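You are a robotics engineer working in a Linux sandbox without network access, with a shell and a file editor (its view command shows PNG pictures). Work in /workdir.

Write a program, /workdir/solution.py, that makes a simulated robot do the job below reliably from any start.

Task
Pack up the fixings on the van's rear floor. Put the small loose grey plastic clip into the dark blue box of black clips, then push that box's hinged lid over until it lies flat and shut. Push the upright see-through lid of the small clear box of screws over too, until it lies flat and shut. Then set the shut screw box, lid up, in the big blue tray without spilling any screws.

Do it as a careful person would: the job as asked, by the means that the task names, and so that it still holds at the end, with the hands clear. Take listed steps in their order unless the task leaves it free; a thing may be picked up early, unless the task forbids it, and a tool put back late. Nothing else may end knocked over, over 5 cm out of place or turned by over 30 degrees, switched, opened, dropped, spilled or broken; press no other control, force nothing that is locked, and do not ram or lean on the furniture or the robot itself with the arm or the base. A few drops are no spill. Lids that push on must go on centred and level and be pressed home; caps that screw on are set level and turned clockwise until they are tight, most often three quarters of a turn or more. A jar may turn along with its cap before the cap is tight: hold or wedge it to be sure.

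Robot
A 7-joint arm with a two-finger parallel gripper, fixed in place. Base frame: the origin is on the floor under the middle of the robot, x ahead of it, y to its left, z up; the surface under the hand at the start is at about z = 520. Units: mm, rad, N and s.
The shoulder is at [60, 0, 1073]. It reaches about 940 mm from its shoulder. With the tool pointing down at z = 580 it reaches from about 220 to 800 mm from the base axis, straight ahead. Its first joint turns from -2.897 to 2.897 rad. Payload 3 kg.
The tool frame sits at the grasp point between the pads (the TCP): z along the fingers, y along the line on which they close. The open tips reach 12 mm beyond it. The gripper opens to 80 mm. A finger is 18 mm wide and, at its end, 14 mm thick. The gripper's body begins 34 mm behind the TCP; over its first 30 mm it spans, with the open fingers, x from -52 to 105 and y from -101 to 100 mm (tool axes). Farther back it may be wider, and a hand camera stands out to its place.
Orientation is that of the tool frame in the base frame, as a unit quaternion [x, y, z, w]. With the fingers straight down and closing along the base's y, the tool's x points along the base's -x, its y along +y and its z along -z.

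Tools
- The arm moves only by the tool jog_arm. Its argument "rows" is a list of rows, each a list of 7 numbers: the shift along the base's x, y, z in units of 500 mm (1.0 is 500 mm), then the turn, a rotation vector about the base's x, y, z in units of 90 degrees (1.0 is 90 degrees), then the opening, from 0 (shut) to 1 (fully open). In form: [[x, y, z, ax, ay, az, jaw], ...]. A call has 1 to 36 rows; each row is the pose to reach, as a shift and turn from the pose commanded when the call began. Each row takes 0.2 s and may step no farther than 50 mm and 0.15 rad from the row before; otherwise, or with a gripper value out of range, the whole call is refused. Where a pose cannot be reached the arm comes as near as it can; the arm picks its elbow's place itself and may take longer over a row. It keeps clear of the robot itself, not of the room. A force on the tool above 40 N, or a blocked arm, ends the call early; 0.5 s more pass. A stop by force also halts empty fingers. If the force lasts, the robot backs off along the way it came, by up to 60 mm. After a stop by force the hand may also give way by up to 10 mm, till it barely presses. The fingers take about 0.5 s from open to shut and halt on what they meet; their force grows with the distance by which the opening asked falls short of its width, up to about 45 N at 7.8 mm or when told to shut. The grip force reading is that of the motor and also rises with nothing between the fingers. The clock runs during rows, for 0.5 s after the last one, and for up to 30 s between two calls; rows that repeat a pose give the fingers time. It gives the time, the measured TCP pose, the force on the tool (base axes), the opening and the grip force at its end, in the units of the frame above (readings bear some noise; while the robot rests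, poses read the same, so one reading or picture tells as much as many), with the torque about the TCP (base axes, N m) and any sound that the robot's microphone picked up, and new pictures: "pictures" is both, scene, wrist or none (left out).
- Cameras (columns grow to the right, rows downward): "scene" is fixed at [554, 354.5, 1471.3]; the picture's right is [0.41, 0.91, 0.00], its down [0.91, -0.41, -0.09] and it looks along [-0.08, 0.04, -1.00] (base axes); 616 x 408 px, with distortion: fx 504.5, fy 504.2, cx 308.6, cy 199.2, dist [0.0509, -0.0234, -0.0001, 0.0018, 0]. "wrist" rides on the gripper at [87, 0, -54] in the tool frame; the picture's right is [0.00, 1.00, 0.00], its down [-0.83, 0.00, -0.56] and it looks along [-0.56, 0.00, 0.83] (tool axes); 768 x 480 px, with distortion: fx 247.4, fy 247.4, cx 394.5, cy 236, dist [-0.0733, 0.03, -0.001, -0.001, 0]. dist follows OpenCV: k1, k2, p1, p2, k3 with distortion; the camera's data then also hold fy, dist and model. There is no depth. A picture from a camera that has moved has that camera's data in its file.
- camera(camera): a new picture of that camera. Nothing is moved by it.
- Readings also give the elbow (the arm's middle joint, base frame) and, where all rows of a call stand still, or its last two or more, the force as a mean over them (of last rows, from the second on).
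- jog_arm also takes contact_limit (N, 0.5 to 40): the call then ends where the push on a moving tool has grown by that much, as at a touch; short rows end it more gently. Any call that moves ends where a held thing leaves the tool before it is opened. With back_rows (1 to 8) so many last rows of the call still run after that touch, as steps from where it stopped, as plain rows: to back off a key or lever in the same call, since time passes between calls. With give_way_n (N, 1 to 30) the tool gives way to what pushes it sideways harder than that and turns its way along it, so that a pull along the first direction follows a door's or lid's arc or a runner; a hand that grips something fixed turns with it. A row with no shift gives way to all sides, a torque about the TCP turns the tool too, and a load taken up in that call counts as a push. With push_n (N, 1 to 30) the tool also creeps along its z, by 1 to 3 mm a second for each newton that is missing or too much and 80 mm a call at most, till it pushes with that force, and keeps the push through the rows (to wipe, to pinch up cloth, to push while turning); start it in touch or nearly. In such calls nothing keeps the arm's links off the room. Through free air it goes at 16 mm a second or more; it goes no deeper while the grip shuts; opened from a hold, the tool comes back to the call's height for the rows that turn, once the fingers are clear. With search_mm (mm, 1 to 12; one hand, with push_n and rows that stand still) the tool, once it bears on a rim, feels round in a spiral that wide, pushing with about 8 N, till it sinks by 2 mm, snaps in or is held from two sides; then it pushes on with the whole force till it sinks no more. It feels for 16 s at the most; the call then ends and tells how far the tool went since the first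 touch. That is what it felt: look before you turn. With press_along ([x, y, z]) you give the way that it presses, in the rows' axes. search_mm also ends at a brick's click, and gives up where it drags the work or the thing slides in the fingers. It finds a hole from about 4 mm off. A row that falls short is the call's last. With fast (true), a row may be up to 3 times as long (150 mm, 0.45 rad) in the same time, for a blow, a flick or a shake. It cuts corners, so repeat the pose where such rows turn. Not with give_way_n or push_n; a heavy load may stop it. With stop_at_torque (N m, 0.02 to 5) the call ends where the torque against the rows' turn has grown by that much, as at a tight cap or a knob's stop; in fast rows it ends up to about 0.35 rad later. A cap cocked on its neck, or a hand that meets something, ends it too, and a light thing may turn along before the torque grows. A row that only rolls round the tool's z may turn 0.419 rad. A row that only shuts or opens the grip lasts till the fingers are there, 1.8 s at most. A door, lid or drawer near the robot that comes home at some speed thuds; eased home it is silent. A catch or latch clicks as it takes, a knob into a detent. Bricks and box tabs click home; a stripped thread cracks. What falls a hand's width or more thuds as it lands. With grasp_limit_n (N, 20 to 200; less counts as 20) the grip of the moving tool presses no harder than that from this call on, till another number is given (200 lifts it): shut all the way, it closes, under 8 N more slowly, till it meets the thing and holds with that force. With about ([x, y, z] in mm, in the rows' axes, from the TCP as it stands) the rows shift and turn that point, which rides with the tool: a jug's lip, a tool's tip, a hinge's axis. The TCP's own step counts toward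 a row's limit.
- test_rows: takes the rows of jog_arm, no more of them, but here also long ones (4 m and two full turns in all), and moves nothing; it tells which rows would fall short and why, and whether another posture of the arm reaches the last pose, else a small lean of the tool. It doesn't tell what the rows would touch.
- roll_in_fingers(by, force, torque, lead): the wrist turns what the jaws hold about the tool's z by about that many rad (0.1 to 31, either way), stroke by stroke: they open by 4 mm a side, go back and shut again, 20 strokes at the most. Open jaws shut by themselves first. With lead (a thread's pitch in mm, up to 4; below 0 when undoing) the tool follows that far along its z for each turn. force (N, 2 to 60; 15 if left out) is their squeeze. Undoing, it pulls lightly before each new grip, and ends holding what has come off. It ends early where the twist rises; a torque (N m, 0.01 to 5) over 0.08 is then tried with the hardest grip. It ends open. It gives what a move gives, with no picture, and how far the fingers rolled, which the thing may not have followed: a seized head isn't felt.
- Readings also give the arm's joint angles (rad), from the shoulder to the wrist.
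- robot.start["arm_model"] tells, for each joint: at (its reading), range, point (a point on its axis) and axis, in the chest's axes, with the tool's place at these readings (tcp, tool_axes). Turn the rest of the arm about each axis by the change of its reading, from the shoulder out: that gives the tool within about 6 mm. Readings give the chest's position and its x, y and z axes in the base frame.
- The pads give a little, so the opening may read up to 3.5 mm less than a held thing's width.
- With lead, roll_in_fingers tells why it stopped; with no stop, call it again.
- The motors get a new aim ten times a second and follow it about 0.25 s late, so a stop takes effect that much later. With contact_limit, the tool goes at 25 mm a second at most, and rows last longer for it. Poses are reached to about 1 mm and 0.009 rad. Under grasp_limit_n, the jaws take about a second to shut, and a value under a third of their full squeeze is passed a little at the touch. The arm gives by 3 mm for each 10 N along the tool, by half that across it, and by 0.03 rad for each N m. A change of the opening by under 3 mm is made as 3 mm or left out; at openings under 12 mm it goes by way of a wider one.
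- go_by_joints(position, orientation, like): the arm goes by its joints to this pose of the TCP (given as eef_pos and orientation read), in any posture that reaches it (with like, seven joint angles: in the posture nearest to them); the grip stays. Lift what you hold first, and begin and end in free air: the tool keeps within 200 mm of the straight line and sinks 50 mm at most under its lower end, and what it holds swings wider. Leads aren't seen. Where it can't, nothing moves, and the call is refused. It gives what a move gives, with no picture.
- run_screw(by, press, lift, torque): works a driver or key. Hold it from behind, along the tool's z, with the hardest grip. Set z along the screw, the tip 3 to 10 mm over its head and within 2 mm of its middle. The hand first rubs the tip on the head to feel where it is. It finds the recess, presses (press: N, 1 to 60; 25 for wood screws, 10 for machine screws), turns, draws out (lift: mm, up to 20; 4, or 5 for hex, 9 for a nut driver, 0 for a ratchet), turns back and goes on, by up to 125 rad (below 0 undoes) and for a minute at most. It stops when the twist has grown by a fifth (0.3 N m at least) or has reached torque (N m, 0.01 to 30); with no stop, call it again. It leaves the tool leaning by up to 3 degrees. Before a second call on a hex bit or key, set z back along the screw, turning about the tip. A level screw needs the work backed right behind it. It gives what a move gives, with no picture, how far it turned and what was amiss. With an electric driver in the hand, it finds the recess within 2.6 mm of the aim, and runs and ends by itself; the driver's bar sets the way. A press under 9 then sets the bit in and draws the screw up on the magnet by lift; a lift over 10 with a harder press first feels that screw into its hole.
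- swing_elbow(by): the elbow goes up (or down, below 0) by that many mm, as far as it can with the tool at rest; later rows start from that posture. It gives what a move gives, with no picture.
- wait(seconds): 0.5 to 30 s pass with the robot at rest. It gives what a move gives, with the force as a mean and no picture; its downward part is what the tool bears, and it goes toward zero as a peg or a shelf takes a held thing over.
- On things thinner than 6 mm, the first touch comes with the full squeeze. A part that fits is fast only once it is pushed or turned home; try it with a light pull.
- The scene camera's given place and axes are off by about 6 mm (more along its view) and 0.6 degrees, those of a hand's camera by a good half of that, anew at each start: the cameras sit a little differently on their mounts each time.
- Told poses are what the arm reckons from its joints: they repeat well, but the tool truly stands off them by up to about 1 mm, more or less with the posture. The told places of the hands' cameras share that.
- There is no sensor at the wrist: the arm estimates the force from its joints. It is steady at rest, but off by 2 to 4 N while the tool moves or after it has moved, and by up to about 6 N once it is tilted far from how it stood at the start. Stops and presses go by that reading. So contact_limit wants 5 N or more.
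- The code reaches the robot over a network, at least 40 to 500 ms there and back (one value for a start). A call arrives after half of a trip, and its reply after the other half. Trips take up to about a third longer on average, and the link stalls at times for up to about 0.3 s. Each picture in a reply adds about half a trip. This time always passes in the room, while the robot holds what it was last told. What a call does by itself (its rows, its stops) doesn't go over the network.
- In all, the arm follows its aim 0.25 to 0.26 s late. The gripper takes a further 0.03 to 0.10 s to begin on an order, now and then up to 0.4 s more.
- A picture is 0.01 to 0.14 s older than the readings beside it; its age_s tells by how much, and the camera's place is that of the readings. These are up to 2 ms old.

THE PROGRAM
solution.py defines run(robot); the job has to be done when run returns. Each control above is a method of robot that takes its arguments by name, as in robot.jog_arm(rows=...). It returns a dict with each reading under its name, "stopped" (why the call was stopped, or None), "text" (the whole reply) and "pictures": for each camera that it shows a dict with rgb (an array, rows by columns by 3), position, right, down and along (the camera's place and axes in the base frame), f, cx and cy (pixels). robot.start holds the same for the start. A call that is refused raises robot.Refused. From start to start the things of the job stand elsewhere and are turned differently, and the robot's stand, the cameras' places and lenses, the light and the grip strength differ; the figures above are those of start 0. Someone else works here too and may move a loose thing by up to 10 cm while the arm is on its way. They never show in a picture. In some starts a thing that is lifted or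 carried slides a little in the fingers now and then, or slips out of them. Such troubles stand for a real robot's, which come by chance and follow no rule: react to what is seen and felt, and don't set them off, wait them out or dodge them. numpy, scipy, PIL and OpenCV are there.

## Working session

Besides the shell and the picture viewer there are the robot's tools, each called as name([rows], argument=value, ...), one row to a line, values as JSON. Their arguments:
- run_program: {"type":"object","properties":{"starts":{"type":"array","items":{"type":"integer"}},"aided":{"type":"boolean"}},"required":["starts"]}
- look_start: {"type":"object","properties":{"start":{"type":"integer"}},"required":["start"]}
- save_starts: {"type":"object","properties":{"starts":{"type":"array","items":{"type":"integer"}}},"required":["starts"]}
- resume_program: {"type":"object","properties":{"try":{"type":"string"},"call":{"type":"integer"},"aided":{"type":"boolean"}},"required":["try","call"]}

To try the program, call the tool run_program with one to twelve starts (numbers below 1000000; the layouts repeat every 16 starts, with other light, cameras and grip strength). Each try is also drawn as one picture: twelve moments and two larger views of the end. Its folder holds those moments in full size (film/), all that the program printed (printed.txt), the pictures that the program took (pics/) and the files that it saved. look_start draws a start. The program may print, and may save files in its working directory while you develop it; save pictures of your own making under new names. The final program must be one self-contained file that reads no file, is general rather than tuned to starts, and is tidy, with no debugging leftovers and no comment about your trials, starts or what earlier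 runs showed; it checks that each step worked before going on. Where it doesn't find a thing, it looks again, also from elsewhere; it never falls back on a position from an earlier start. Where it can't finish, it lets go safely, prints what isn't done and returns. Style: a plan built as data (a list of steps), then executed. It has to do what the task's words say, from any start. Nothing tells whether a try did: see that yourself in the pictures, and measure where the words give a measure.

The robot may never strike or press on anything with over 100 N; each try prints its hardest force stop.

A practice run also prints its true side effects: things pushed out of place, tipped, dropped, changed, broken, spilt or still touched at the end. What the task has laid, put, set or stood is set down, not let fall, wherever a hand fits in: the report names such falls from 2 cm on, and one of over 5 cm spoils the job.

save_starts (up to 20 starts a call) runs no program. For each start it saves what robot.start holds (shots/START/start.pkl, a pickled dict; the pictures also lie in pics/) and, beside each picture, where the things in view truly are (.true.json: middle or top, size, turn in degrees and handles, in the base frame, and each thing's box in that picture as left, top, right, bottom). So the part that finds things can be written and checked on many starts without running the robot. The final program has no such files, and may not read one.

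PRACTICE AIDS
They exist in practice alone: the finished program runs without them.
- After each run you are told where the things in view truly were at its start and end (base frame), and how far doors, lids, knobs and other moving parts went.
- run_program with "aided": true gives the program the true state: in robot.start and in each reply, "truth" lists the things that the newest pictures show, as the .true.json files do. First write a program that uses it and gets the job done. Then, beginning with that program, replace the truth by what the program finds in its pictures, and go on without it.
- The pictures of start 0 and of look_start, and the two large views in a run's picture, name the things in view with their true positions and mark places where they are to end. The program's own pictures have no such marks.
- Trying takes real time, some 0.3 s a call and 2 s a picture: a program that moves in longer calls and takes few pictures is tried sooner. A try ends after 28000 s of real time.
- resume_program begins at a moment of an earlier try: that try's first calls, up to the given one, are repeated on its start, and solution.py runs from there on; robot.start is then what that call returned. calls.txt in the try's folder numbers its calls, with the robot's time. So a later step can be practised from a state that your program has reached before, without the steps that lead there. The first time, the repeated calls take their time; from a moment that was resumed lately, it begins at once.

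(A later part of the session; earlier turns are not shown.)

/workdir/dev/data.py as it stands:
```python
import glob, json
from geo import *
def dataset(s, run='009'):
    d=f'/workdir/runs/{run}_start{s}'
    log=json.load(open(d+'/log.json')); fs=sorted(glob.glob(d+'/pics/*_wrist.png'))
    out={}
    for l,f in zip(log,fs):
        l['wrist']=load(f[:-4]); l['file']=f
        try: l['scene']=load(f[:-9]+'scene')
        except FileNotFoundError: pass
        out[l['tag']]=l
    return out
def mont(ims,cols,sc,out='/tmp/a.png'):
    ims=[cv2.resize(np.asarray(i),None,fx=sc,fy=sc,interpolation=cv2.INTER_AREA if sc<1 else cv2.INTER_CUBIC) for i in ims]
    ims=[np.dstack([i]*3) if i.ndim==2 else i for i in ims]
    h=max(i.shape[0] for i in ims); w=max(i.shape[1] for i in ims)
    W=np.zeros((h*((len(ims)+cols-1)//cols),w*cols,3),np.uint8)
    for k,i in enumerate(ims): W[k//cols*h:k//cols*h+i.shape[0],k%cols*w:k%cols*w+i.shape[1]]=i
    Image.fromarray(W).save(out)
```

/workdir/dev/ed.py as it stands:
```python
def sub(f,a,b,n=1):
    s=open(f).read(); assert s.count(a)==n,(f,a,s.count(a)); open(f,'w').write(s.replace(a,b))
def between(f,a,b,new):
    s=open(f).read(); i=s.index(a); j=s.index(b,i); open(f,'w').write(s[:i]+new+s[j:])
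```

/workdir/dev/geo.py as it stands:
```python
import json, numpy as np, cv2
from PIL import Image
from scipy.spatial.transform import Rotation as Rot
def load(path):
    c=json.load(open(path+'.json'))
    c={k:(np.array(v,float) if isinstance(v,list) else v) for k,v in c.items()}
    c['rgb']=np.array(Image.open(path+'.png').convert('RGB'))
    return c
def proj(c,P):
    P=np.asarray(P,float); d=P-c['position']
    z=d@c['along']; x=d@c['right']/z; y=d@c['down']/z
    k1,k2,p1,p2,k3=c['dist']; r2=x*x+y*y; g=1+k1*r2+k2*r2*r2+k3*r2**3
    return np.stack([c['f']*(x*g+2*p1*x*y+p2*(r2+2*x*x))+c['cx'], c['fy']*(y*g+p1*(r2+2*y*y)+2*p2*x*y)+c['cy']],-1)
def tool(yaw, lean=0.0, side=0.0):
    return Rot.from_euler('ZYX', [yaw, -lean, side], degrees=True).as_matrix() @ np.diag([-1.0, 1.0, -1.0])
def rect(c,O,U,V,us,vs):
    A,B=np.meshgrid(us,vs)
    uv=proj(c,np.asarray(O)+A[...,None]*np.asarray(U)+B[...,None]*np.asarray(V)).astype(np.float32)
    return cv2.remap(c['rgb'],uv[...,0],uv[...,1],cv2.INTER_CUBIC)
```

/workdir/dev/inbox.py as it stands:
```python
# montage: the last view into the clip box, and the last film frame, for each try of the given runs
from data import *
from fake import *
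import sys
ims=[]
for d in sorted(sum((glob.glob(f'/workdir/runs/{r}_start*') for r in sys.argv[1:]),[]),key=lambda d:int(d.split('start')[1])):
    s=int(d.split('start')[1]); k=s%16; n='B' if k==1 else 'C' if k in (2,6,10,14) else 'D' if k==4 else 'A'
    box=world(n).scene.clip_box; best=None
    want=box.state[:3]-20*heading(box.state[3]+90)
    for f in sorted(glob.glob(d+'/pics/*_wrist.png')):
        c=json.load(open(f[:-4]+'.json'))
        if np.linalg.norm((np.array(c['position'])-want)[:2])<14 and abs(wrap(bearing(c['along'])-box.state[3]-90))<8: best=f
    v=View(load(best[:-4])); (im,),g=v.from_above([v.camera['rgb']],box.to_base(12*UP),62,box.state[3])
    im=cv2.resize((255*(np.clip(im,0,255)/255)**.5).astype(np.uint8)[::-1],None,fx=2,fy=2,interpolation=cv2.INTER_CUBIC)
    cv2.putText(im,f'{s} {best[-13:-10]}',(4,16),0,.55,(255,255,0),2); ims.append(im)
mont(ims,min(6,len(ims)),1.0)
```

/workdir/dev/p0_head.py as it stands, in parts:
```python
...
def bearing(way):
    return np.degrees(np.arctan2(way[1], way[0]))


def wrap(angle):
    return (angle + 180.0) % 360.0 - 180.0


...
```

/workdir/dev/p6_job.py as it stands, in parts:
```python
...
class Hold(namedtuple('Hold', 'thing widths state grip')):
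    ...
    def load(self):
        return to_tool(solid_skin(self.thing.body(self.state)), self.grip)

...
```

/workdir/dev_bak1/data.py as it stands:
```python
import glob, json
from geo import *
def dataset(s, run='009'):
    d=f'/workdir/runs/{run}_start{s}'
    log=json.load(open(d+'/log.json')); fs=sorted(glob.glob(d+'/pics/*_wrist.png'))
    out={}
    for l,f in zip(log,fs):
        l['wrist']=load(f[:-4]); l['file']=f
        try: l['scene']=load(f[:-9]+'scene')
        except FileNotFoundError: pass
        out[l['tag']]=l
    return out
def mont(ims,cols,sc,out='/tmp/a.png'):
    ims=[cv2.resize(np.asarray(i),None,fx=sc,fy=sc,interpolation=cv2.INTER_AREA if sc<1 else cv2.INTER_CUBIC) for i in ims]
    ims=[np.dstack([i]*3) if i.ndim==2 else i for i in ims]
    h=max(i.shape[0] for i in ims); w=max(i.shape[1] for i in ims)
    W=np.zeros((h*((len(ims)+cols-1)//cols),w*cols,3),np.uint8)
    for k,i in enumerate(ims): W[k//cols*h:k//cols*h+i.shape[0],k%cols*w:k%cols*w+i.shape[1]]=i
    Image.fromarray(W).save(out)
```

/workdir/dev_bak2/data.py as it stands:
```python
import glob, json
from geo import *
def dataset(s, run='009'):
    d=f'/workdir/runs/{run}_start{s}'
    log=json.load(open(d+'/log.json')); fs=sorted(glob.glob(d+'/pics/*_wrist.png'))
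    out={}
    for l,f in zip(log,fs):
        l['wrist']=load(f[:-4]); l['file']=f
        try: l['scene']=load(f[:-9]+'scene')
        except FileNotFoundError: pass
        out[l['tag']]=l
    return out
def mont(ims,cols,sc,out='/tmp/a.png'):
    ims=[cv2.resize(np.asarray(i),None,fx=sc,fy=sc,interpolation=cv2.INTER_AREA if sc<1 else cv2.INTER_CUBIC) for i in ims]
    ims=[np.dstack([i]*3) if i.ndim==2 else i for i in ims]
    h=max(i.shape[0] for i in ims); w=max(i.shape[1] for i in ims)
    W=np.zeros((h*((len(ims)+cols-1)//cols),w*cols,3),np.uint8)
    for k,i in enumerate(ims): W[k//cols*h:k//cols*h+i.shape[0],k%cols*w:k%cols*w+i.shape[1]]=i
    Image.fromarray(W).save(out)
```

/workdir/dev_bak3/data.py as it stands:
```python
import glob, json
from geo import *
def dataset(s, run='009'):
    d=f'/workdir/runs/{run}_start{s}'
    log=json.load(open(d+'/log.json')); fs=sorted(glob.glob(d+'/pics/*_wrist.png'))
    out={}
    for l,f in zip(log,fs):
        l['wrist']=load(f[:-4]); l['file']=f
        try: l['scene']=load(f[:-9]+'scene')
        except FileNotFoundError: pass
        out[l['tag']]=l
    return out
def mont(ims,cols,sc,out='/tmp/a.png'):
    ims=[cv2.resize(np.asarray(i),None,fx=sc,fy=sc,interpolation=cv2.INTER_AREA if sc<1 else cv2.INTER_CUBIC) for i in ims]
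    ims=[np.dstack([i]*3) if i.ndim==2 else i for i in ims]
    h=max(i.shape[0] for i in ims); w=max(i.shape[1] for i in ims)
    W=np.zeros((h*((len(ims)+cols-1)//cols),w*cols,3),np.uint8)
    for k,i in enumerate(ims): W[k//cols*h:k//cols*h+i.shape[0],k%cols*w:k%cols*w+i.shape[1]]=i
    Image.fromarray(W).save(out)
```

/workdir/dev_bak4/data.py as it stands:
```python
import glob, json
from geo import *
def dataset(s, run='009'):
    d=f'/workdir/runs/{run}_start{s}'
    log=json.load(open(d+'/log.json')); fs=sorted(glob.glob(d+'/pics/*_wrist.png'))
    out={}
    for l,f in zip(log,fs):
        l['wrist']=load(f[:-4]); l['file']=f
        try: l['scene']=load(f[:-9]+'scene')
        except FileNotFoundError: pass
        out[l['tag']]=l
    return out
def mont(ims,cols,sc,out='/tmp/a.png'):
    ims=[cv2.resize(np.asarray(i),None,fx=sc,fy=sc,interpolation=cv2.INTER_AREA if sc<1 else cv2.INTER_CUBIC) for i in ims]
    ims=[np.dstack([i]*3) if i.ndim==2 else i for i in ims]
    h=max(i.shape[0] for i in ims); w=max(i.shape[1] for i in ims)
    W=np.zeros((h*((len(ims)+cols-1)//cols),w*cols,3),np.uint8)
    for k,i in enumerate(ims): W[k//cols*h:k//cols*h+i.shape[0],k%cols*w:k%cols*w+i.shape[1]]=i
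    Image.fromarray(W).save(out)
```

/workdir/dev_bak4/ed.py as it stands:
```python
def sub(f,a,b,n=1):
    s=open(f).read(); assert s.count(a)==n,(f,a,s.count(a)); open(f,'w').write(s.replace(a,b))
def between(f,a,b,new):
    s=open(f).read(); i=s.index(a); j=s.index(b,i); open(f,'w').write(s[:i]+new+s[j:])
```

run_program(starts=[130,131,132,133,134,135,136,137,138,139,140,145])

```text
start 130: the program ran to its end; ended at 200 s after 139 calls; force stops 0; side effects: none; picture: runs/041_start130/film.png
truly, at the start (base frame, mm): curtain clip middle [653.0, 441.0, 523.0], turned -45.0 degrees; clip box middle [700.0, 318.0, 543.0], turned -45.0 degrees; clip box lid middle [745.0, 363.0, 612.0], turned to 110.0 degrees (shut 0.0, open 110.0); screw box lid middle [573.0, 589.0, 585.0], turned to 90.0 degrees (shut 0.0, open 150.0); screw box middle [581.0, 555.0, 535.0], turned 12.0 degrees; bonded parts tray top [438.0, 424.0, 523.0], turned -45.0 degrees; insulating tape middle [714.0, 134.0, 529.0], turned -45.0 degrees; trim clip middle [662.0, 319.0, 534.0], turned -45.0 degrees; trim clip middle [681.0, 299.0, 534.0], turned -45.0 degrees; bonded parts tray middle [438.0, 424.0, 535.0], turned -45.0 degrees; trim clip middle [702.0, 281.0, 534.0], turned -45.0 degrees; trim clip middle [681.0, 337.0, 534.0], turned -45.0 degrees; trim clip middle [698.0, 320.0, 534.0], turned -45.0 degrees; trim clip middle [719.0, 300.0, 534.0], turned -45.0 degrees; trim clip middle [697.0, 356.0, 534.0], turned -45.0 degrees; trim clip middle [719.0, 334.0, 534.0], turned -45.0 degrees
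truly, at the end (base frame, mm): clip box middle [700.0, 318.0, 543.0], turned -45.0 degrees; clip box lid middle [699.0, 317.0, 568.0], turned to -0.0 degrees (shut 0.0, open 110.0); screw box lid middle [437.0, 423.0, 556.0], turned to -0.0 degrees (shut 0.0, open 150.0); screw box middle [437.0, 423.0, 539.0], turned 11.0 degrees; bonded parts tray top [438.0, 424.0, 523.0], turned -45.0 degrees; screw middle [429.0, 402.0, 549.0], turned -163.0 degrees; screw middle [453.0, 407.0, 549.0], turned -166.0 degrees; screw middle [421.0, 440.0, 549.0], turned 16.0 degrees; screw middle [445.0, 445.0, 549.0], turned -175.0 degrees; screw middle [474.0, 424.0, 549.0], turned -167.0 degrees; screw middle [405.0, 397.0, 549.0], turned -164.0 degrees; screw middle [477.0, 411.0, 549.0], turned 10.0 degrees; screw middle [397.0, 435.0, 549.0], turned 7.0 degrees; screw middle [469.0, 450.0, 549.0], turned -168.0 degrees; screw middle [435.0, 408.0, 543.0], turned 103.0 degrees; screw middle [424.0, 406.0, 543.0], turned -82.0 degrees
truly, parts that move: clip box lid turns from 0 (shut) to 110 (open) degrees: 110 at the start, -0 to 110 on the way, -0 at the end; screw box lid turns from 0 (shut) to 150 (open) degrees: 90 at the start, -0 to 90 on the way, -0 at the end
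Done: find the tray and the boxes
Done: put the clip into the clip box
Done: shut the clip box's lid
Done: shut the screw box's lid
Done: set the screw box in the tray
Done: leave the tray in its place
Done: take the hand away

start 131: the program ran to its end; ended at 205 s after 144 calls; force stops 1, the hardest at 40 N; side effects: none; picture: runs/041_start131/film.png
truly, at the start (base frame, mm): curtain clip middle [617.0, 476.0, 523.0], turned -45.0 degrees; clip box middle [665.0, 354.0, 543.0], turned -45.0 degrees; clip box lid middle [710.0, 399.0, 612.0], turned to 110.0 degrees (shut 0.0, open 110.0); screw box lid middle [538.0, 624.0, 585.0], turned to 90.0 degrees (shut 0.0, open 150.0); screw box middle [545.0, 590.0, 535.0], turned 12.0 degrees; bonded parts tray top [403.0, 460.0, 523.0], turned -45.0 degrees; insulating tape middle [679.0, 170.0, 529.0], turned -45.0 degrees
truly, at the end (base frame, mm): clip box middle [665.0, 353.0, 543.0], turned -45.0 degrees; clip box lid middle [663.0, 352.0, 568.0], turned to -0.0 degrees (shut 0.0, open 110.0); screw box lid middle [402.0, 460.0, 556.0], turned to -0.0 degrees (shut 0.0, open 150.0); screw box middle [402.0, 460.0, 539.0], turned 12.0 degrees; bonded parts tray top [403.0, 460.0, 523.0], turned -45.0 degrees; screw middle [415.0, 454.0, 549.0], turned -173.0 degrees; screw middle [394.0, 437.0, 549.0], turned -164.0 degrees; screw middle [417.0, 442.0, 549.0], turned -166.0 degrees; screw middle [410.0, 480.0, 549.0], turned -175.0 degrees; screw middle [386.0, 475.0, 549.0], turned 16.0 degrees; screw middle [439.0, 459.0, 549.0], turned -168.0 degrees; screw middle [367.0, 445.0, 549.0], turned -174.0 degrees; screw middle [441.0, 447.0, 549.0], turned 9.0 degrees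; screw middle [369.0, 432.0, 549.0], turned -164.0 degrees; screw middle [362.0, 470.0, 549.0], turned 7.0 degrees; screw middle [434.0, 485.0, 549.0], turned -169.0 degrees
truly, parts that move: clip box lid turns from 0 (shut) to 110 (open) degrees: 110 at the start, -0 to 110 on the way, -0 at the end; screw box lid turns from 0 (shut) to 150 (open) degrees: 90 at the start, -0 to 90 on the way, -0 at the end
Done: find the tray and the boxes
Done: put the clip into the clip box
Done: shut the clip box's lid
Done: shut the screw box's lid
Done: set the screw box in the tray
Done: leave the tray in its place
Done: take the hand away

start 132: the program ran to its end; ended at 196 s after 139 calls; force stops 0; side effects: none; picture: runs/041_start132/film.png
truly, at the start (base frame, mm): curtain clip middle [688.0, 405.0, 523.0], turned -45.0 degrees; clip box middle [735.0, 283.0, 543.0], turned -45.0 degrees; clip box lid middle [780.0, 328.0, 612.0], turned to 110.0 degrees (shut 0.0, open 110.0); screw box lid middle [609.0, 554.0, 585.0], turned to 90.0 degrees (shut 0.0, open 150.0); screw box middle [616.0, 520.0, 535.0], turned 12.0 degrees; bonded parts tray top [474.0, 389.0, 523.0], turned -45.0 degrees; trim clip middle [697.0, 284.0, 534.0], turned -45.0 degrees; trim clip middle [717.0, 264.0, 534.0], turned -45.0 degrees; trim clip middle [716.0, 301.0, 534.0], turned -45.0 degrees; trim clip middle [733.0, 285.0, 534.0], turned -45.0 degrees; trim clip middle [732.0, 320.0, 534.0], turned -45.0 degrees; trim clip middle [738.0, 246.0, 534.0], turned -45.0 degrees; trim clip middle [755.0, 265.0, 534.0], turned -45.0 degrees; trim clip middle [755.0, 298.0, 534.0], turned -45.0 degrees; trim clip middle [772.0, 281.0, 534.0], turned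 -45.0 degrees; bonded parts tray middle [474.0, 389.0, 535.0], turned -45.0 degrees
truly, at the end (base frame, mm): clip box middle [736.0, 283.0, 543.0], turned -45.0 degrees; clip box lid middle [734.0, 281.0, 568.0], turned to -0.0 degrees (shut 0.0, open 110.0); screw box lid middle [474.0, 387.0, 556.0], turned to -0.0 degrees (shut 0.0, open 150.0); screw box middle [474.0, 387.0, 539.0], turned 12.0 degrees; bonded parts tray top [474.0, 389.0, 523.0], turned -45.0 degrees; screw middle [490.0, 370.0, 549.0], turned -165.0 degrees; screw middle [466.0, 365.0, 549.0], turned -163.0 degrees; screw middle [482.0, 408.0, 549.0], turned -174.0 degrees; screw middle [458.0, 403.0, 549.0], turned 17.0 degrees; screw middle [512.0, 388.0, 549.0], turned -167.0 degrees; screw middle [514.0, 375.0, 549.0], turned 10.0 degrees; screw middle [443.0, 361.0, 549.0], turned -162.0 degrees; screw middle [506.0, 413.0, 549.0], turned -168.0 degrees; screw middle [434.0, 398.0, 549.0], turned 8.0 degrees; screw middle [515.0, 381.0, 543.0], turned -77.0 degrees; screw middle [443.0, 357.0, 537.0], turned 17.0 degrees
truly, parts that move: clip box lid turns from 0 (shut) to 110 (open) degrees: 110 at the start, -0 to 110 on the way, -0 at the end; screw box lid turns from 0 (shut) to 150 (open) degrees: 90 at the start, -0 to 90 on the way, -0 at the end
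Done: find the tray and the boxes
Done: put the clip into the clip box
Done: shut the clip box's lid
Done: shut the screw box's lid
Done: set the screw box in the tray
Done: leave the tray in its place
Done: take the hand away

start 133: the program ran to its end; ended at 194 s after 144 calls; force stops 0; side effects: none; picture: runs/041_start133/film.png
truly, at the start (base frame, mm): curtain clip middle [617.0, 476.0, 523.0], turned -45.0 degrees; clip box middle [665.0, 354.0, 543.0], turned -45.0 degrees; clip box lid middle [710.0, 399.0, 612.0], turned to 110.0 degrees (shut 0.0, open 110.0); screw box lid middle [538.0, 624.0, 585.0], turned to 90.0 degrees (shut 0.0, open 150.0); screw box middle [545.0, 590.0, 535.0], turned 12.0 degrees; bonded parts tray top [403.0, 460.0, 523.0], turned -45.0 degrees; insulating tape middle [679.0, 170.0, 529.0], turned -45.0 degrees; trim clip middle [667.0, 316.0, 534.0], turned -45.0 degrees; trim clip middle [646.0, 335.0, 534.0], turned -45.0 degrees; trim clip middle [627.0, 355.0, 534.0], turned -45.0 degrees; trim clip middle [684.0, 336.0, 534.0], turned -45.0 degrees; trim clip middle [663.0, 356.0, 534.0], turned -45.0 degrees
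truly, at the end (base frame, mm): clip box middle [665.0, 354.0, 543.0], turned -45.0 degrees; clip box lid middle [664.0, 352.0, 568.0], turned to -0.0 degrees (shut 0.0, open 110.0); screw box lid middle [401.0, 459.0, 556.0], turned to -0.0 degrees (shut 0.0, open 150.0); screw box middle [401.0, 459.0, 539.0], turned 12.0 degrees; bonded parts tray top [403.0, 460.0, 523.0], turned -45.0 degrees; screw middle [393.0, 437.0, 549.0], turned -163.0 degrees; screw middle [417.0, 442.0, 549.0], turned -166.0 degrees; screw middle [385.0, 475.0, 549.0], turned 16.0 degrees; screw middle [409.0, 480.0, 549.0], turned -175.0 degrees; screw middle [367.0, 445.0, 549.0], turned -175.0 degrees; screw middle [438.0, 459.0, 549.0], turned -167.0 degrees; screw middle [369.0, 432.0, 549.0], turned -164.0 degrees; screw middle [441.0, 447.0, 549.0], turned 10.0 degrees; screw middle [361.0, 470.0, 549.0], turned 7.0 degrees; screw middle [433.0, 485.0, 549.0], turned -168.0 degrees; screw middle [399.0, 444.0, 543.0], turned 103.0 degrees
truly, parts that move: clip box lid turns from 0 (shut) to 110 (open) degrees: 110 at the start, -0 to 110 on the way, -0 at the end; screw box lid turns from 0 (shut) to 150 (open) degrees: 90 at the start, -0 to 90 on the way, -0 at the end
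Done: find the tray and the boxes
Done: put the clip into the clip box
Done: shut the clip box's lid
Done: shut the screw box's lid
Done: set the screw box in the tray
Done: leave the tray in its place
Done: take the hand away

start 134: the program ran to its end; ended at 202 s after 138 calls; force stops 0; side effects: none; picture: runs/041_start134/film.png
truly, at the start (base frame, mm): curtain clip middle [653.0, 441.0, 523.0], turned -45.0 degrees; clip box middle [700.0, 318.0, 543.0], turned -45.0 degrees; clip box lid middle [745.0, 363.0, 612.0], turned to 110.0 degrees (shut 0.0, open 110.0); screw box lid middle [573.0, 589.0, 585.0], turned to 90.0 degrees (shut 0.0, open 150.0); screw box middle [581.0, 555.0, 535.0], turned 12.0 degrees; bonded parts tray top [438.0, 424.0, 523.0], turned -45.0 degrees; trim clip middle [662.0, 319.0, 534.0], turned -45.0 degrees; bonded parts tray middle [438.0, 424.0, 535.0], turned -45.0 degrees; trim clip middle [681.0, 299.0, 534.0], turned -45.0 degrees; insulating tape middle [714.0, 134.0, 529.0], turned -45.0 degrees; trim clip middle [702.0, 281.0, 534.0], turned -45.0 degrees; trim clip middle [681.0, 337.0, 534.0], turned -45.0 degrees; trim clip middle [698.0, 320.0, 534.0], turned -45.0 degrees; trim clip middle [719.0, 300.0, 534.0], turned -45.0 degrees; trim clip middle [697.0, 356.0, 534.0], turned -45.0 degrees; trim clip middle [719.0, 334.0, 534.0], turned -45.0 degrees
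truly, at the end (base frame, mm): clip box middle [700.0, 318.0, 543.0], turned -45.0 degrees; clip box lid middle [699.0, 317.0, 568.0], turned to -0.0 degrees (shut 0.0, open 110.0); screw box lid middle [438.0, 425.0, 556.0], turned to -0.0 degrees (shut 0.0, open 150.0); screw box middle [438.0, 425.0, 539.0], turned 12.0 degrees; bonded parts tray top [438.0, 424.0, 523.0], turned -45.0 degrees; screw middle [453.0, 408.0, 549.0], turned -165.0 degrees; screw middle [430.0, 403.0, 549.0], turned -163.0 degrees; screw middle [445.0, 446.0, 549.0], turned -174.0 degrees; screw middle [422.0, 441.0, 549.0], turned 17.0 degrees; screw middle [475.0, 426.0, 549.0], turned -167.0 degrees; screw middle [403.0, 411.0, 549.0], turned -174.0 degrees; screw middle [477.0, 413.0, 549.0], turned 10.0 degrees; screw middle [406.0, 398.0, 549.0], turned -164.0 degrees; screw middle [470.0, 451.0, 549.0], turned -168.0 degrees; screw middle [398.0, 436.0, 549.0], turned 8.0 degrees; screw middle [435.0, 410.0, 543.0], turned 103.0 degrees
truly, parts that move: clip box lid turns from 0 (shut) to 110 (open) degrees: 110 at the start, -0 to 110 on the way, -0 at the end; screw box lid turns from 0 (shut) to 150 (open) degrees: 90 at the start, -0 to 90 on the way, -0 at the end
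Done: find the tray and the boxes
Done: put the clip into the clip box
Done: shut the clip box's lid
Done: shut the screw box's lid
Done: set the screw box in the tray
Done: leave the tray in its place
Done: take the hand away

start 135: the program ran to its end; ended at 187 s after 131 calls; force stops 0; side effects: none; picture: runs/041_start135/film.png
truly, at the start (base frame, mm): curtain clip middle [617.0, 476.0, 523.0], turned -45.0 degrees; clip box middle [665.0, 354.0, 543.0], turned -45.0 degrees; clip box lid middle [709.0, 399.0, 612.0], turned to 110.0 degrees (shut 0.0, open 110.0); screw box lid middle [538.0, 625.0, 585.0], turned to 90.0 degrees (shut 0.0, open 150.0); screw box middle [545.0, 591.0, 535.0], turned 12.0 degrees; bonded parts tray top [403.0, 460.0, 523.0], turned -45.0 degrees; bonded parts tray middle [403.0, 460.0, 535.0], turned -45.0 degrees
truly, at the end (base frame, mm): clip box middle [665.0, 354.0, 543.0], turned -45.0 degrees; clip box lid middle [663.0, 352.0, 568.0], turned to 0.0 degrees (shut 0.0, open 110.0); screw box lid middle [403.0, 462.0, 556.0], turned to -0.0 degrees (shut 0.0, open 150.0); screw box middle [403.0, 462.0, 539.0], turned 12.0 degrees; bonded parts tray top [403.0, 460.0, 523.0], turned -45.0 degrees; screw middle [395.0, 439.0, 549.0], turned -163.0 degrees; screw middle [419.0, 444.0, 549.0], turned -165.0 degrees; screw middle [387.0, 477.0, 549.0], turned 17.0 degrees; screw middle [411.0, 482.0, 549.0], turned -174.0 degrees; screw middle [368.0, 446.0, 549.0], turned -173.0 degrees; screw middle [440.0, 462.0, 549.0], turned -167.0 degrees; screw middle [371.0, 434.0, 549.0], turned -163.0 degrees; screw middle [443.0, 449.0, 549.0], turned 10.0 degrees; screw middle [363.0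, 471.0, 549.0], turned 9.0 degrees; screw middle [434.0, 487.0, 549.0], turned -167.0 degrees; screw middle [422.0, 450.0, 543.0], turned 108.0 degrees
truly, parts that move: clip box lid turns from 0 (shut) to 110 (open) degrees: 110 at the start, 0 to 110 on the way, 0 at the end; screw box lid turns from 0 (shut) to 150 (open) degrees: 90 at the start, -0 to 90 on the way, -0 at the end
Done: find the tray and the boxes
Done: put the clip into the clip box
Done: shut the clip box's lid
Done: shut the screw box's lid
Done: set the screw box in the tray
Done: leave the tray in its place
Done: take the hand away

start 136: the program ran to its end; ended at 198 s after 134 calls; force stops 0; side effects: none; picture: runs/041_start136/film.png
truly, at the start (base frame, mm): curtain clip middle [617.0, 476.0, 523.0], turned -45.0 degrees; clip box middle [665.0, 354.0, 543.0], turned -45.0 degrees; clip box lid middle [710.0, 399.0, 612.0], turned to 110.0 degrees (shut 0.0, open 110.0); screw box lid middle [538.0, 624.0, 585.0], turned to 90.0 degrees (shut 0.0, open 150.0); screw box middle [545.0, 590.0, 535.0], turned 12.0 degrees; bonded parts tray top [403.0, 460.0, 523.0], turned -45.0 degrees; trim clip middle [627.0, 355.0, 534.0], turned -45.0 degrees; trim clip middle [646.0, 335.0, 534.0], turned -45.0 degrees; trim clip middle [667.0, 316.0, 534.0], turned -45.0 degrees; trim clip middle [646.0, 372.0, 534.0], turned -45.0 degrees; trim clip middle [663.0, 356.0, 534.0], turned -45.0 degrees; insulating tape middle [679.0, 170.0, 529.0], turned -45.0 degrees; trim clip middle [684.0, 336.0, 534.0], turned -45.0 degrees; trim clip middle [662.0, 391.0, 534.0], turned -45.0 degrees; trim clip middle [684.0, 369.0, 534.0], turned -45.0 degrees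; trim clip middle [701.0, 352.0, 534.0], turned -45.0 degrees
truly, at the end (base frame, mm): clip box middle [665.0, 354.0, 543.0], turned -45.0 degrees; clip box lid middle [664.0, 353.0, 568.0], turned to -0.0 degrees (shut 0.0, open 110.0); screw box lid middle [403.0, 459.0, 556.0], turned to -0.0 degrees (shut 0.0, open 150.0); screw box middle [403.0, 459.0, 539.0], turned 12.0 degrees; bonded parts tray top [403.0, 460.0, 523.0], turned -45.0 degrees; screw middle [395.0, 438.0, 549.0], turned -163.0 degrees; screw middle [419.0, 443.0, 549.0], turned -165.0 degrees; screw middle [387.0, 476.0, 549.0], turned 17.0 degrees; screw middle [411.0, 481.0, 549.0], turned -174.0 degrees; screw middle [369.0, 446.0, 549.0], turned -174.0 degrees; screw middle [440.0, 461.0, 549.0], turned -167.0 degrees; screw middle [371.0, 433.0, 549.0], turned -164.0 degrees; screw middle [443.0, 448.0, 549.0], turned 10.0 degrees; screw middle [363.0, 471.0, 549.0], turned 8.0 degrees; screw middle [435.0, 486.0, 549.0], turned -167.0 degrees; screw middle [400.0, 445.0, 543.0], turned 104.0 degrees
truly, parts that move: clip box lid turns from 0 (shut) to 110 (open) degrees: 110 at the start, -0 to 110 on the way, -0 at the end; screw box lid turns from 0 (shut) to 150 (open) degrees: 90 at the start, -0 to 90 on the way, -0 at the end
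Done: find the tray and the boxes
Done: put the clip into the clip box
Done: shut the clip box's lid
Done: shut the screw box's lid
Done: set the screw box in the tray
Done: leave the tray in its place
Done: take the hand away

start 137: the program ran to its end; ended at 206 s after 140 calls; force stops 1, the hardest at 40 N; side effects: none; picture: runs/041_start137/film.png
truly, at the start (base frame, mm): curtain clip middle [617.0, 476.0, 523.0], turned -45.0 degrees; clip box middle [665.0, 354.0, 543.0], turned -45.0 degrees; clip box lid middle [709.0, 399.0, 612.0], turned to 110.0 degrees (shut 0.0, open 110.0); screw box lid middle [538.0, 625.0, 585.0], turned to 90.0 degrees (shut 0.0, open 150.0); screw box middle [545.0, 591.0, 535.0], turned 12.0 degrees; bonded parts tray top [403.0, 460.0, 523.0], turned -45.0 degrees; bonded parts tray middle [403.0, 460.0, 535.0], turned -45.0 degrees
truly, at the end (base frame, mm): clip box middle [664.0, 353.0, 543.0], turned -45.0 degrees; clip box lid middle [663.0, 351.0, 568.0], turned to -0.0 degrees (shut 0.0, open 110.0); screw box lid middle [402.0, 460.0, 556.0], turned to -0.0 degrees (shut 0.0, open 150.0); screw box middle [402.0, 460.0, 539.0], turned 12.0 degrees; bonded parts tray top [403.0, 460.0, 523.0], turned -45.0 degrees; screw middle [394.0, 439.0, 549.0], turned -163.0 degrees; screw middle [418.0, 444.0, 549.0], turned -165.0 degrees; screw middle [386.0, 477.0, 549.0], turned 17.0 degrees; screw middle [410.0, 482.0, 549.0], turned -175.0 degrees; screw middle [439.0, 461.0, 549.0], turned -167.0 degrees; screw middle [371.0, 435.0, 549.0], turned -163.0 degrees; screw middle [442.0, 449.0, 549.0], turned 10.0 degrees; screw middle [362.0, 472.0, 549.0], turned 7.0 degrees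; screw middle [434.0, 487.0, 549.0], turned -168.0 degrees; screw middle [411.0, 448.0, 543.0], turned -75.0 degrees; screw middle [421.0, 450.0, 543.0], turned 108.0 degrees
truly, parts that move: clip box lid turns from 0 (shut) to 110 (open) degrees: 110 at the start, -0 to 110 on the way, -0 at the end; screw box lid turns from 0 (shut) to 150 (open) degrees: 90 at the start, -0 to 90 on the way, -0 at the end
Done: find the tray and the boxes
Done: put the clip into the clip box
Done: shut the clip box's lid
Done: shut the screw box's lid
Done: set the screw box in the tray
Done: leave the tray in its place
Done: take the hand away

start 138: the program ran to its end; ended at 187 s after 138 calls; force stops 1, the hardest at 40 N; side effects: none; picture: runs/041_start138/film.png
truly, at the start (base frame, mm): curtain clip middle [653.0, 441.0, 523.0], turned -45.0 degrees; clip box middle [700.0, 318.0, 543.0], turned -45.0 degrees; clip box lid middle [745.0, 363.0, 612.0], turned to 110.0 degrees (shut 0.0, open 110.0); screw box lid middle [573.0, 589.0, 585.0], turned to 90.0 degrees (shut 0.0, open 150.0); screw box middle [580.0, 555.0, 535.0], turned 12.0 degrees; bonded parts tray top [438.0, 424.0, 523.0], turned -45.0 degrees; bonded parts tray middle [438.0, 424.0, 535.0], turned -45.0 degrees; screw middle [549.0, 529.0, 545.0], turned -164.0 degrees; screw middle [546.0, 541.0, 545.0], turned -174.0 degrees; screw middle [543.0, 554.0, 545.0], turned -174.0 degrees; screw middle [572.0, 534.0, 545.0], turned -163.0 degrees; screw middle [540.0, 567.0, 545.0], turned 8.0 degrees; screw middle [570.0, 546.0, 545.0], turned 7.0 degrees; screw middle [567.0, 559.0, 545.0], turned 12.0 degrees; screw middle [596.0, 539.0, 545.0], turned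 -165.0 degrees; screw middle [564.0, 572.0, 545.0], turned 17.0 degrees
truly, at the end (base frame, mm): clip box middle [700.0, 319.0, 543.0], turned -45.0 degrees; clip box lid middle [699.0, 318.0, 568.0], turned to -0.0 degrees (shut 0.0, open 110.0); screw box lid middle [436.0, 424.0, 556.0], turned to -0.0 degrees (shut 0.0, open 150.0); screw box middle [436.0, 424.0, 539.0], turned 12.0 degrees; bonded parts tray top [438.0, 424.0, 523.0], turned -45.0 degrees; screw middle [449.0, 417.0, 549.0], turned -173.0 degrees; screw middle [427.0, 413.0, 549.0], turned 4.0 degrees; screw middle [445.0, 441.0, 549.0], turned -176.0 degrees; screw middle [429.0, 403.0, 549.0], turned -166.0 degrees; screw middle [421.0, 436.0, 549.0], turned 14.0 degrees; screw middle [452.0, 407.0, 549.0], turned -165.0 degrees; screw middle [474.0, 422.0, 549.0], turned -172.0 degrees; screw middle [401.0, 408.0, 549.0], turned -175.0 degrees; screw middle [398.0, 430.0, 549.0], turned 7.0 degrees; screw middle [468.0, 447.0, 549.0], turned -166.0 degrees; screw middle [476.0, 412.0, 549.0], turned 6.0 degrees
truly, parts that move: clip box lid turns from 0 (shut) to 110 (open) degrees: 110 at the start, -0 to 110 on the way, -0 at the end; screw box lid turns from 0 (shut) to 150 (open) degrees: 90 at the start, -0 to 90 on the way, -0 at the end
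Done: find the tray and the boxes
Done: put the clip into the clip box
Done: shut the clip box's lid
Done: shut the screw box's lid
Done: set the screw box in the tray
Done: leave the tray in its place
Done: take the hand away

start 139: the program ran to its end; ended at 217 s after 145 calls; force stops 0; side effects: none; picture: runs/041_start139/film.png
truly, at the start (base frame, mm): curtain clip middle [617.0, 476.0, 523.0], turned -45.0 degrees; clip box middle [665.0, 354.0, 543.0], turned -45.0 degrees; clip box lid middle [710.0, 399.0, 612.0], turned to 110.0 degrees (shut 0.0, open 110.0); screw box lid middle [538.0, 624.0, 585.0], turned to 90.0 degrees (shut 0.0, open 150.0); screw box middle [545.0, 590.0, 535.0], turned 12.0 degrees; bonded parts tray top [403.0, 460.0, 523.0], turned -45.0 degrees; insulating tape middle [679.0, 170.0, 529.0], turned -45.0 degrees; trim clip middle [667.0, 316.0, 534.0], turned -45.0 degrees; trim clip middle [646.0, 335.0, 534.0], turned -45.0 degrees; trim clip middle [684.0, 336.0, 534.0], turned -45.0 degrees; trim clip middle [627.0, 355.0, 534.0], turned -45.0 degrees; trim clip middle [663.0, 356.0, 534.0], turned -45.0 degrees; trim clip middle [701.0, 352.0, 534.0], turned -45.0 degrees; trim clip middle [646.0, 372.0, 534.0], turned -45.0 degrees; trim clip middle [684.0, 369.0, 534.0], turned -45.0 degrees; trim clip middle [662.0, 391.0, 534.0], turned -45.0 degrees
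truly, at the end (base frame, mm): clip box middle [665.0, 354.0, 543.0], turned -45.0 degrees; clip box lid middle [664.0, 352.0, 568.0], turned to -0.0 degrees (shut 0.0, open 110.0); screw box lid middle [405.0, 462.0, 556.0], turned to -0.0 degrees (shut 0.0, open 150.0); screw box middle [405.0, 462.0, 539.0], turned 12.0 degrees; bonded parts tray top [403.0, 460.0, 523.0], turned -45.0 degrees; screw middle [419.0, 455.0, 549.0], turned -172.0 degrees; screw middle [396.0, 440.0, 549.0], turned -164.0 degrees; screw middle [421.0, 443.0, 549.0], turned -165.0 degrees; screw middle [388.0, 477.0, 549.0], turned 17.0 degrees; screw middle [413.0, 482.0, 549.0], turned -175.0 degrees; screw middle [370.0, 447.0, 549.0], turned -175.0 degrees; screw middle [441.0, 461.0, 549.0], turned -168.0 degrees; screw middle [372.0, 435.0, 549.0], turned -165.0 degrees; screw middle [444.0, 449.0, 549.0], turned 9.0 degrees; screw middle [365.0, 471.0, 549.0], turned 5.0 degrees; screw middle [436.0, 487.0, 549.0], turned -170.0 degrees
truly, parts that move: clip box lid turns from 0 (shut) to 110 (open) degrees: 110 at the start, -0 to 110 on the way, -0 at the end; screw box lid turns from 0 (shut) to 150 (open) degrees: 90 at the start, -0 to 90 on the way, -0 at the end
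Done: find the tray and the boxes
Done: put the clip into the clip box
Done: shut the clip box's lid
Done: shut the screw box's lid
Done: set the screw box in the tray
Done: leave the tray in its place
Done: take the hand away

start 140: the program ran to its end; ended at 189 s after 136 calls; force stops 0; side effects: none; picture: runs/041_start140/film.png
truly, at the start (base frame, mm): curtain clip middle [617.0, 476.0, 523.0], turned -45.0 degrees; clip box middle [665.0, 354.0, 543.0], turned -45.0 degrees; clip box lid middle [710.0, 399.0, 612.0], turned to 110.0 degrees (shut 0.0, open 110.0); screw box lid middle [538.0, 624.0, 585.0], turned to 90.0 degrees (shut 0.0, open 150.0); screw box middle [545.0, 590.0, 535.0], turned 12.0 degrees; bonded parts tray top [403.0, 460.0, 523.0], turned -45.0 degrees; insulating tape middle [679.0, 170.0, 529.0], turned -45.0 degrees
truly, at the end (base frame, mm): clip box middle [665.0, 354.0, 543.0], turned -45.0 degrees; clip box lid middle [663.0, 352.0, 568.0], turned to -0.0 degrees (shut 0.0, open 110.0); screw box lid middle [406.0, 463.0, 556.0], turned to -0.0 degrees (shut 0.0, open 150.0); screw box middle [406.0, 463.0, 539.0], turned 11.0 degrees; bonded parts tray top [403.0, 460.0, 523.0], turned -45.0 degrees; screw middle [404.0, 454.0, 549.0], turned -168.0 degrees; screw middle [399.0, 447.0, 549.0], turned -169.0 degrees; screw middle [421.0, 451.0, 549.0], turned 9.0 degrees; screw middle [400.0, 442.0, 549.0], turned -169.0 degrees; screw middle [423.0, 446.0, 549.0], turned -171.0 degrees; screw middle [418.0, 439.0, 549.0], turned -169.0 degrees; screw middle [396.0, 435.0, 549.0], turned -169.0 degrees; screw middle [377.0, 443.0, 549.0], turned 10.0 degrees; screw middle [378.0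, 438.0, 549.0], turned 11.0 degrees; screw middle [365.0, 457.0, 549.0], turned 128.0 degrees; screw middle [374.0, 431.0, 549.0], turned -169.0 degrees
truly, parts that move: clip box lid turns from 0 (shut) to 110 (open) degrees: 110 at the start, -0 to 110 on the way, -0 at the end; screw box lid turns from 0 (shut) to 150 (open) degrees: 90 at the start, -0 to 90 on the way, -0 at the end
Done: find the tray and the boxes
Done: put the clip into the clip box
Done: shut the clip box's lid
Done: shut the screw box's lid
Done: set the screw box in the tray
Done: leave the tray in its place
Done: take the hand away

start 145: the program ran to its end; ended at 191 s after 138 calls; force stops 1, the hardest at 40 N; side effects: none; picture: runs/041_start145/film.png
truly, at the start (base frame, mm): curtain clip middle [773.0, 0.0, 523.0], turned -90.0 degrees; clip box middle [720.0, -120.0, 543.0], turned -90.0 degrees; clip box lid middle [784.0, -120.0, 612.0], turned to 110.0 degrees (shut 0.0, open 110.0); screw box lid middle [822.0, 161.0, 585.0], turned to 90.0 degrees (shut 0.0, open 150.0); screw box middle [803.0, 132.0, 535.0], turned -33.0 degrees; bonded parts tray top [610.0, 140.0, 523.0], turned -90.0 degrees; bonded parts tray middle [610.0, 140.0, 535.0], turned -90.0 degrees
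truly, at the end (base frame, mm): clip box middle [721.0, -120.0, 543.0], turned -90.0 degrees; clip box lid middle [719.0, -120.0, 568.0], turned to -0.0 degrees (shut 0.0, open 110.0); screw box lid middle [608.0, 141.0, 556.0], turned to -0.0 degrees (shut 0.0, open 150.0); screw box middle [608.0, 141.0, 539.0], turned -34.0 degrees; bonded parts tray top [610.0, 140.0, 523.0], turned -90.0 degrees; screw middle [596.0, 139.0, 549.0], turned -44.0 degrees; screw middle [614.0, 126.0, 549.0], turned 147.0 degrees; screw middle [590.0, 130.0, 549.0], turned 143.0 degrees; screw middle [609.0, 116.0, 549.0], turned 147.0 degrees; screw middle [629.0, 147.0, 549.0], turned 142.0 degrees; screw middle [635.0, 115.0, 549.0], turned 149.0 degrees; screw middle [569.0, 149.0, 549.0], turned 151.0 degrees; screw middle [587.0, 174.0, 549.0], turned -38.0 degrees; screw middle [628.0, 104.0, 549.0], turned -33.0 degrees; screw middle [649.0, 137.0, 549.0], turned 148.0 degrees; screw middle [596.0, 131.0, 543.0], turned 55.0 degrees
truly, parts that move: clip box lid turns from 0 (shut) to 110 (open) degrees: 110 at the start, -0 to 110 on the way, -0 at the end; screw box lid turns from 0 (shut) to 150 (open) degrees: 90 at the start, -0 to 90 on the way, -0 at the end
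Done: find the tray and the boxes
Done: put the clip into the clip box
Done: shut the clip box's lid
Done: shut the screw box's lid
Done: set the screw box in the tray
Done: leave the tray in its place
Done: take the hand away
```

```bash
cd /workdir/dev; python - <<'EOF'
from ed import *
sub('inbox.py', "[:2])<14 and abs(wrap(bearing(c['along'])-box.state[3]-90))<8: best=f", "[:2])<45 and abs(wrap(bearing(c['along'])-box.state[3]-90))<8 and c['position'][2]>740: best=f")
EOF
rm -f /tmp/a.png; python inbox.py 041
cat > carry.py <<'EOF'
# montage of the first and last watch picture of each try
from data import *
import sys,re
ims=[]
for d in sorted(sum((glob.glob(f'/workdir/runs/{r}_start*') for r in sys.argv[1:]),[]),key=lambda d:int(d.split('start')[1])):
    fs=[f for f in sorted(glob.glob(d+'/pics/*_wrist.png'))]
    cs=[json.load(open(f[:-4]+'.json')) for f in fs]
    ns=[int(f[-13:-10]) for f in fs]
    runs=[]; cur=[0]
    for i in range(1,len(fs)):
        if np.linalg.norm(np.subtract(cs[i]['position'],cs[i-1]['position']))<50 and ns[i]-ns[i-1]<=6: cur.append(i)
        else: runs.append(cur); cur=[i]
    runs.append(cur); r=max(runs,key=len)
    for i in (r[1],r[-1]):
        im=np.array(Image.open(fs[i]).convert('RGB'))[30:450,220:580].copy()
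        cv2.putText(im,f"{d.split('start')[1]} {ns[i]}",(4,26),0,.9,(255,255,0),2); ims.append(im)
mont(ims,8,0.5,'/tmp/b.png')
EOF
rm -f /tmp/b.png; python carry.py 041
```

```text
(no output)
```

View /tmp/a.png

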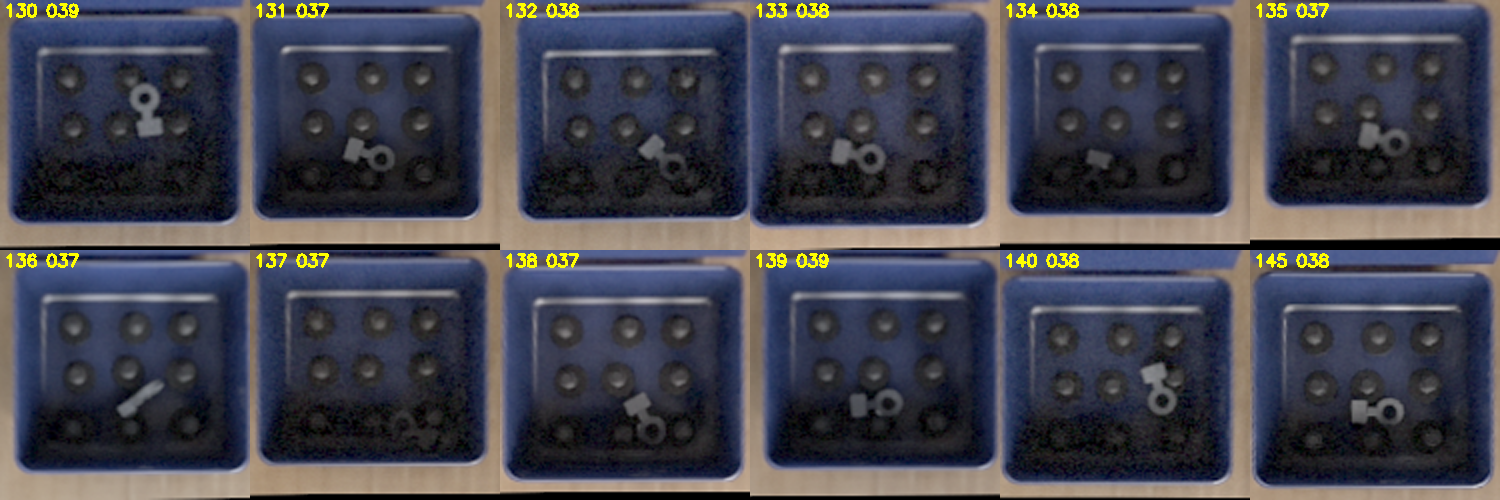

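View /tmp/b.png

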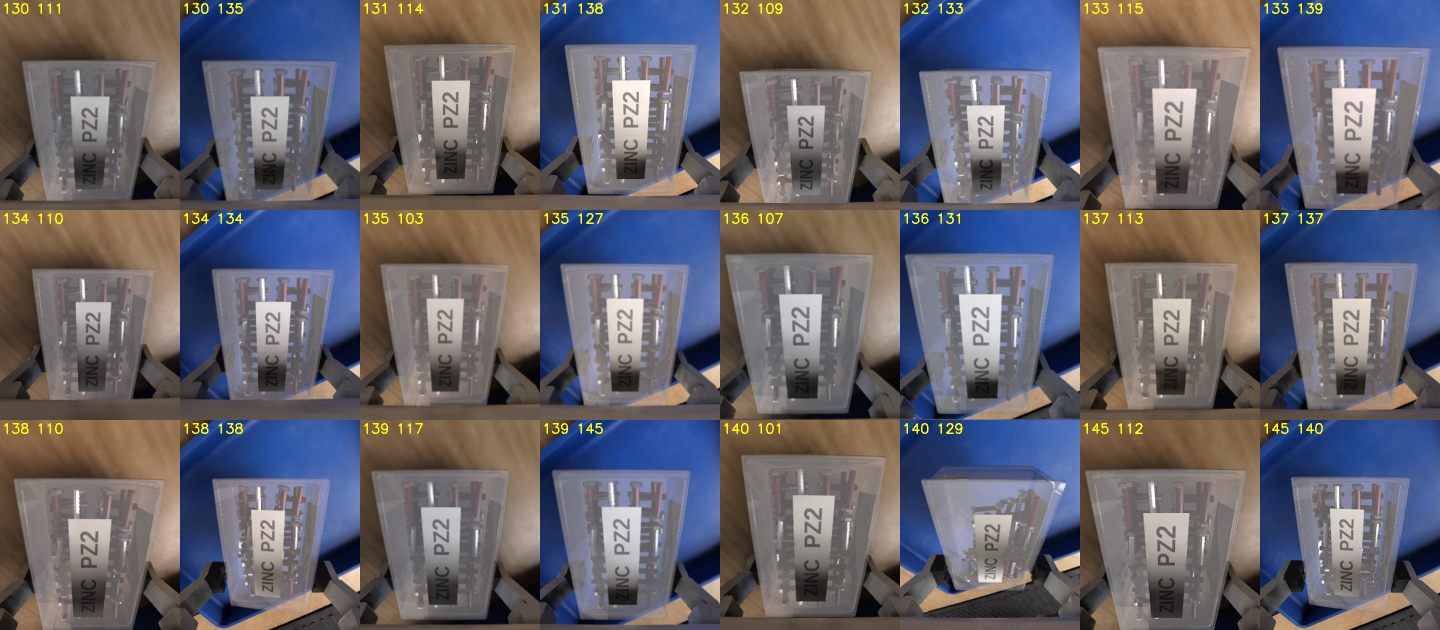

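```bash
cd /workdir/dev; cat > t_tmp.py <<'EOF'
from data import *
import sys
d=sys.argv[1]; lo,hi=int(sys.argv[2]),int(sys.argv[3]); ims=[]
for f in sorted(glob.glob(d+'/pics/*_wrist.png')):
    n=int(f[-13:-10])
    if lo<=n<=hi:
        c=json.load(open(f[:-4]+'.json'))
        print(n,np.round(c['position']),np.round(c['along'],2))
        im=np.array(Image.open(f).convert('RGB'))[30:450,200:600].copy(); cv2.putText(im,str(n),(4,26),0,.9,(255,255,0),2); ims.append(im)
mont(ims,6,0.62,'/tmp/a.png')
EOF
rm -f /tmp/a.png; python t_tmp.py ../runs/041_start140 98 145
```

```text
98 [591. 602. 657.] [-0.33 -0.07 -0.94]
101 [591. 604. 612.] [-0.32 -0.07 -0.94]
105 [591. 604. 632.] [-0.32 -0.07 -0.94]
108 [591. 603. 655.] [-0.32 -0.07 -0.95]
110 [570. 585. 655.] [-0.32 -0.07 -0.95]
112 [550. 567. 654.] [-0.32 -0.07 -0.95]
114 [530. 547. 654.] [-0.33 -0.07 -0.94]
116 [508. 527. 655.] [-0.32 -0.07 -0.94]
121 [508. 527. 680.] [-0.32 -0.07 -0.94]
123 [498. 513. 675.] [-0.4  -0.09 -0.91]
125 [488. 495. 666.] [-0.49 -0.1  -0.87]
127 [476. 479. 660.] [-0.56 -0.12 -0.82]
129 [476. 478. 653.] [-0.56 -0.11 -0.82]
139 [419. 372. 752.] [-0.12  0.55 -0.82]
142 [426. 356. 662.] [-0.11  0.55 -0.83]
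```

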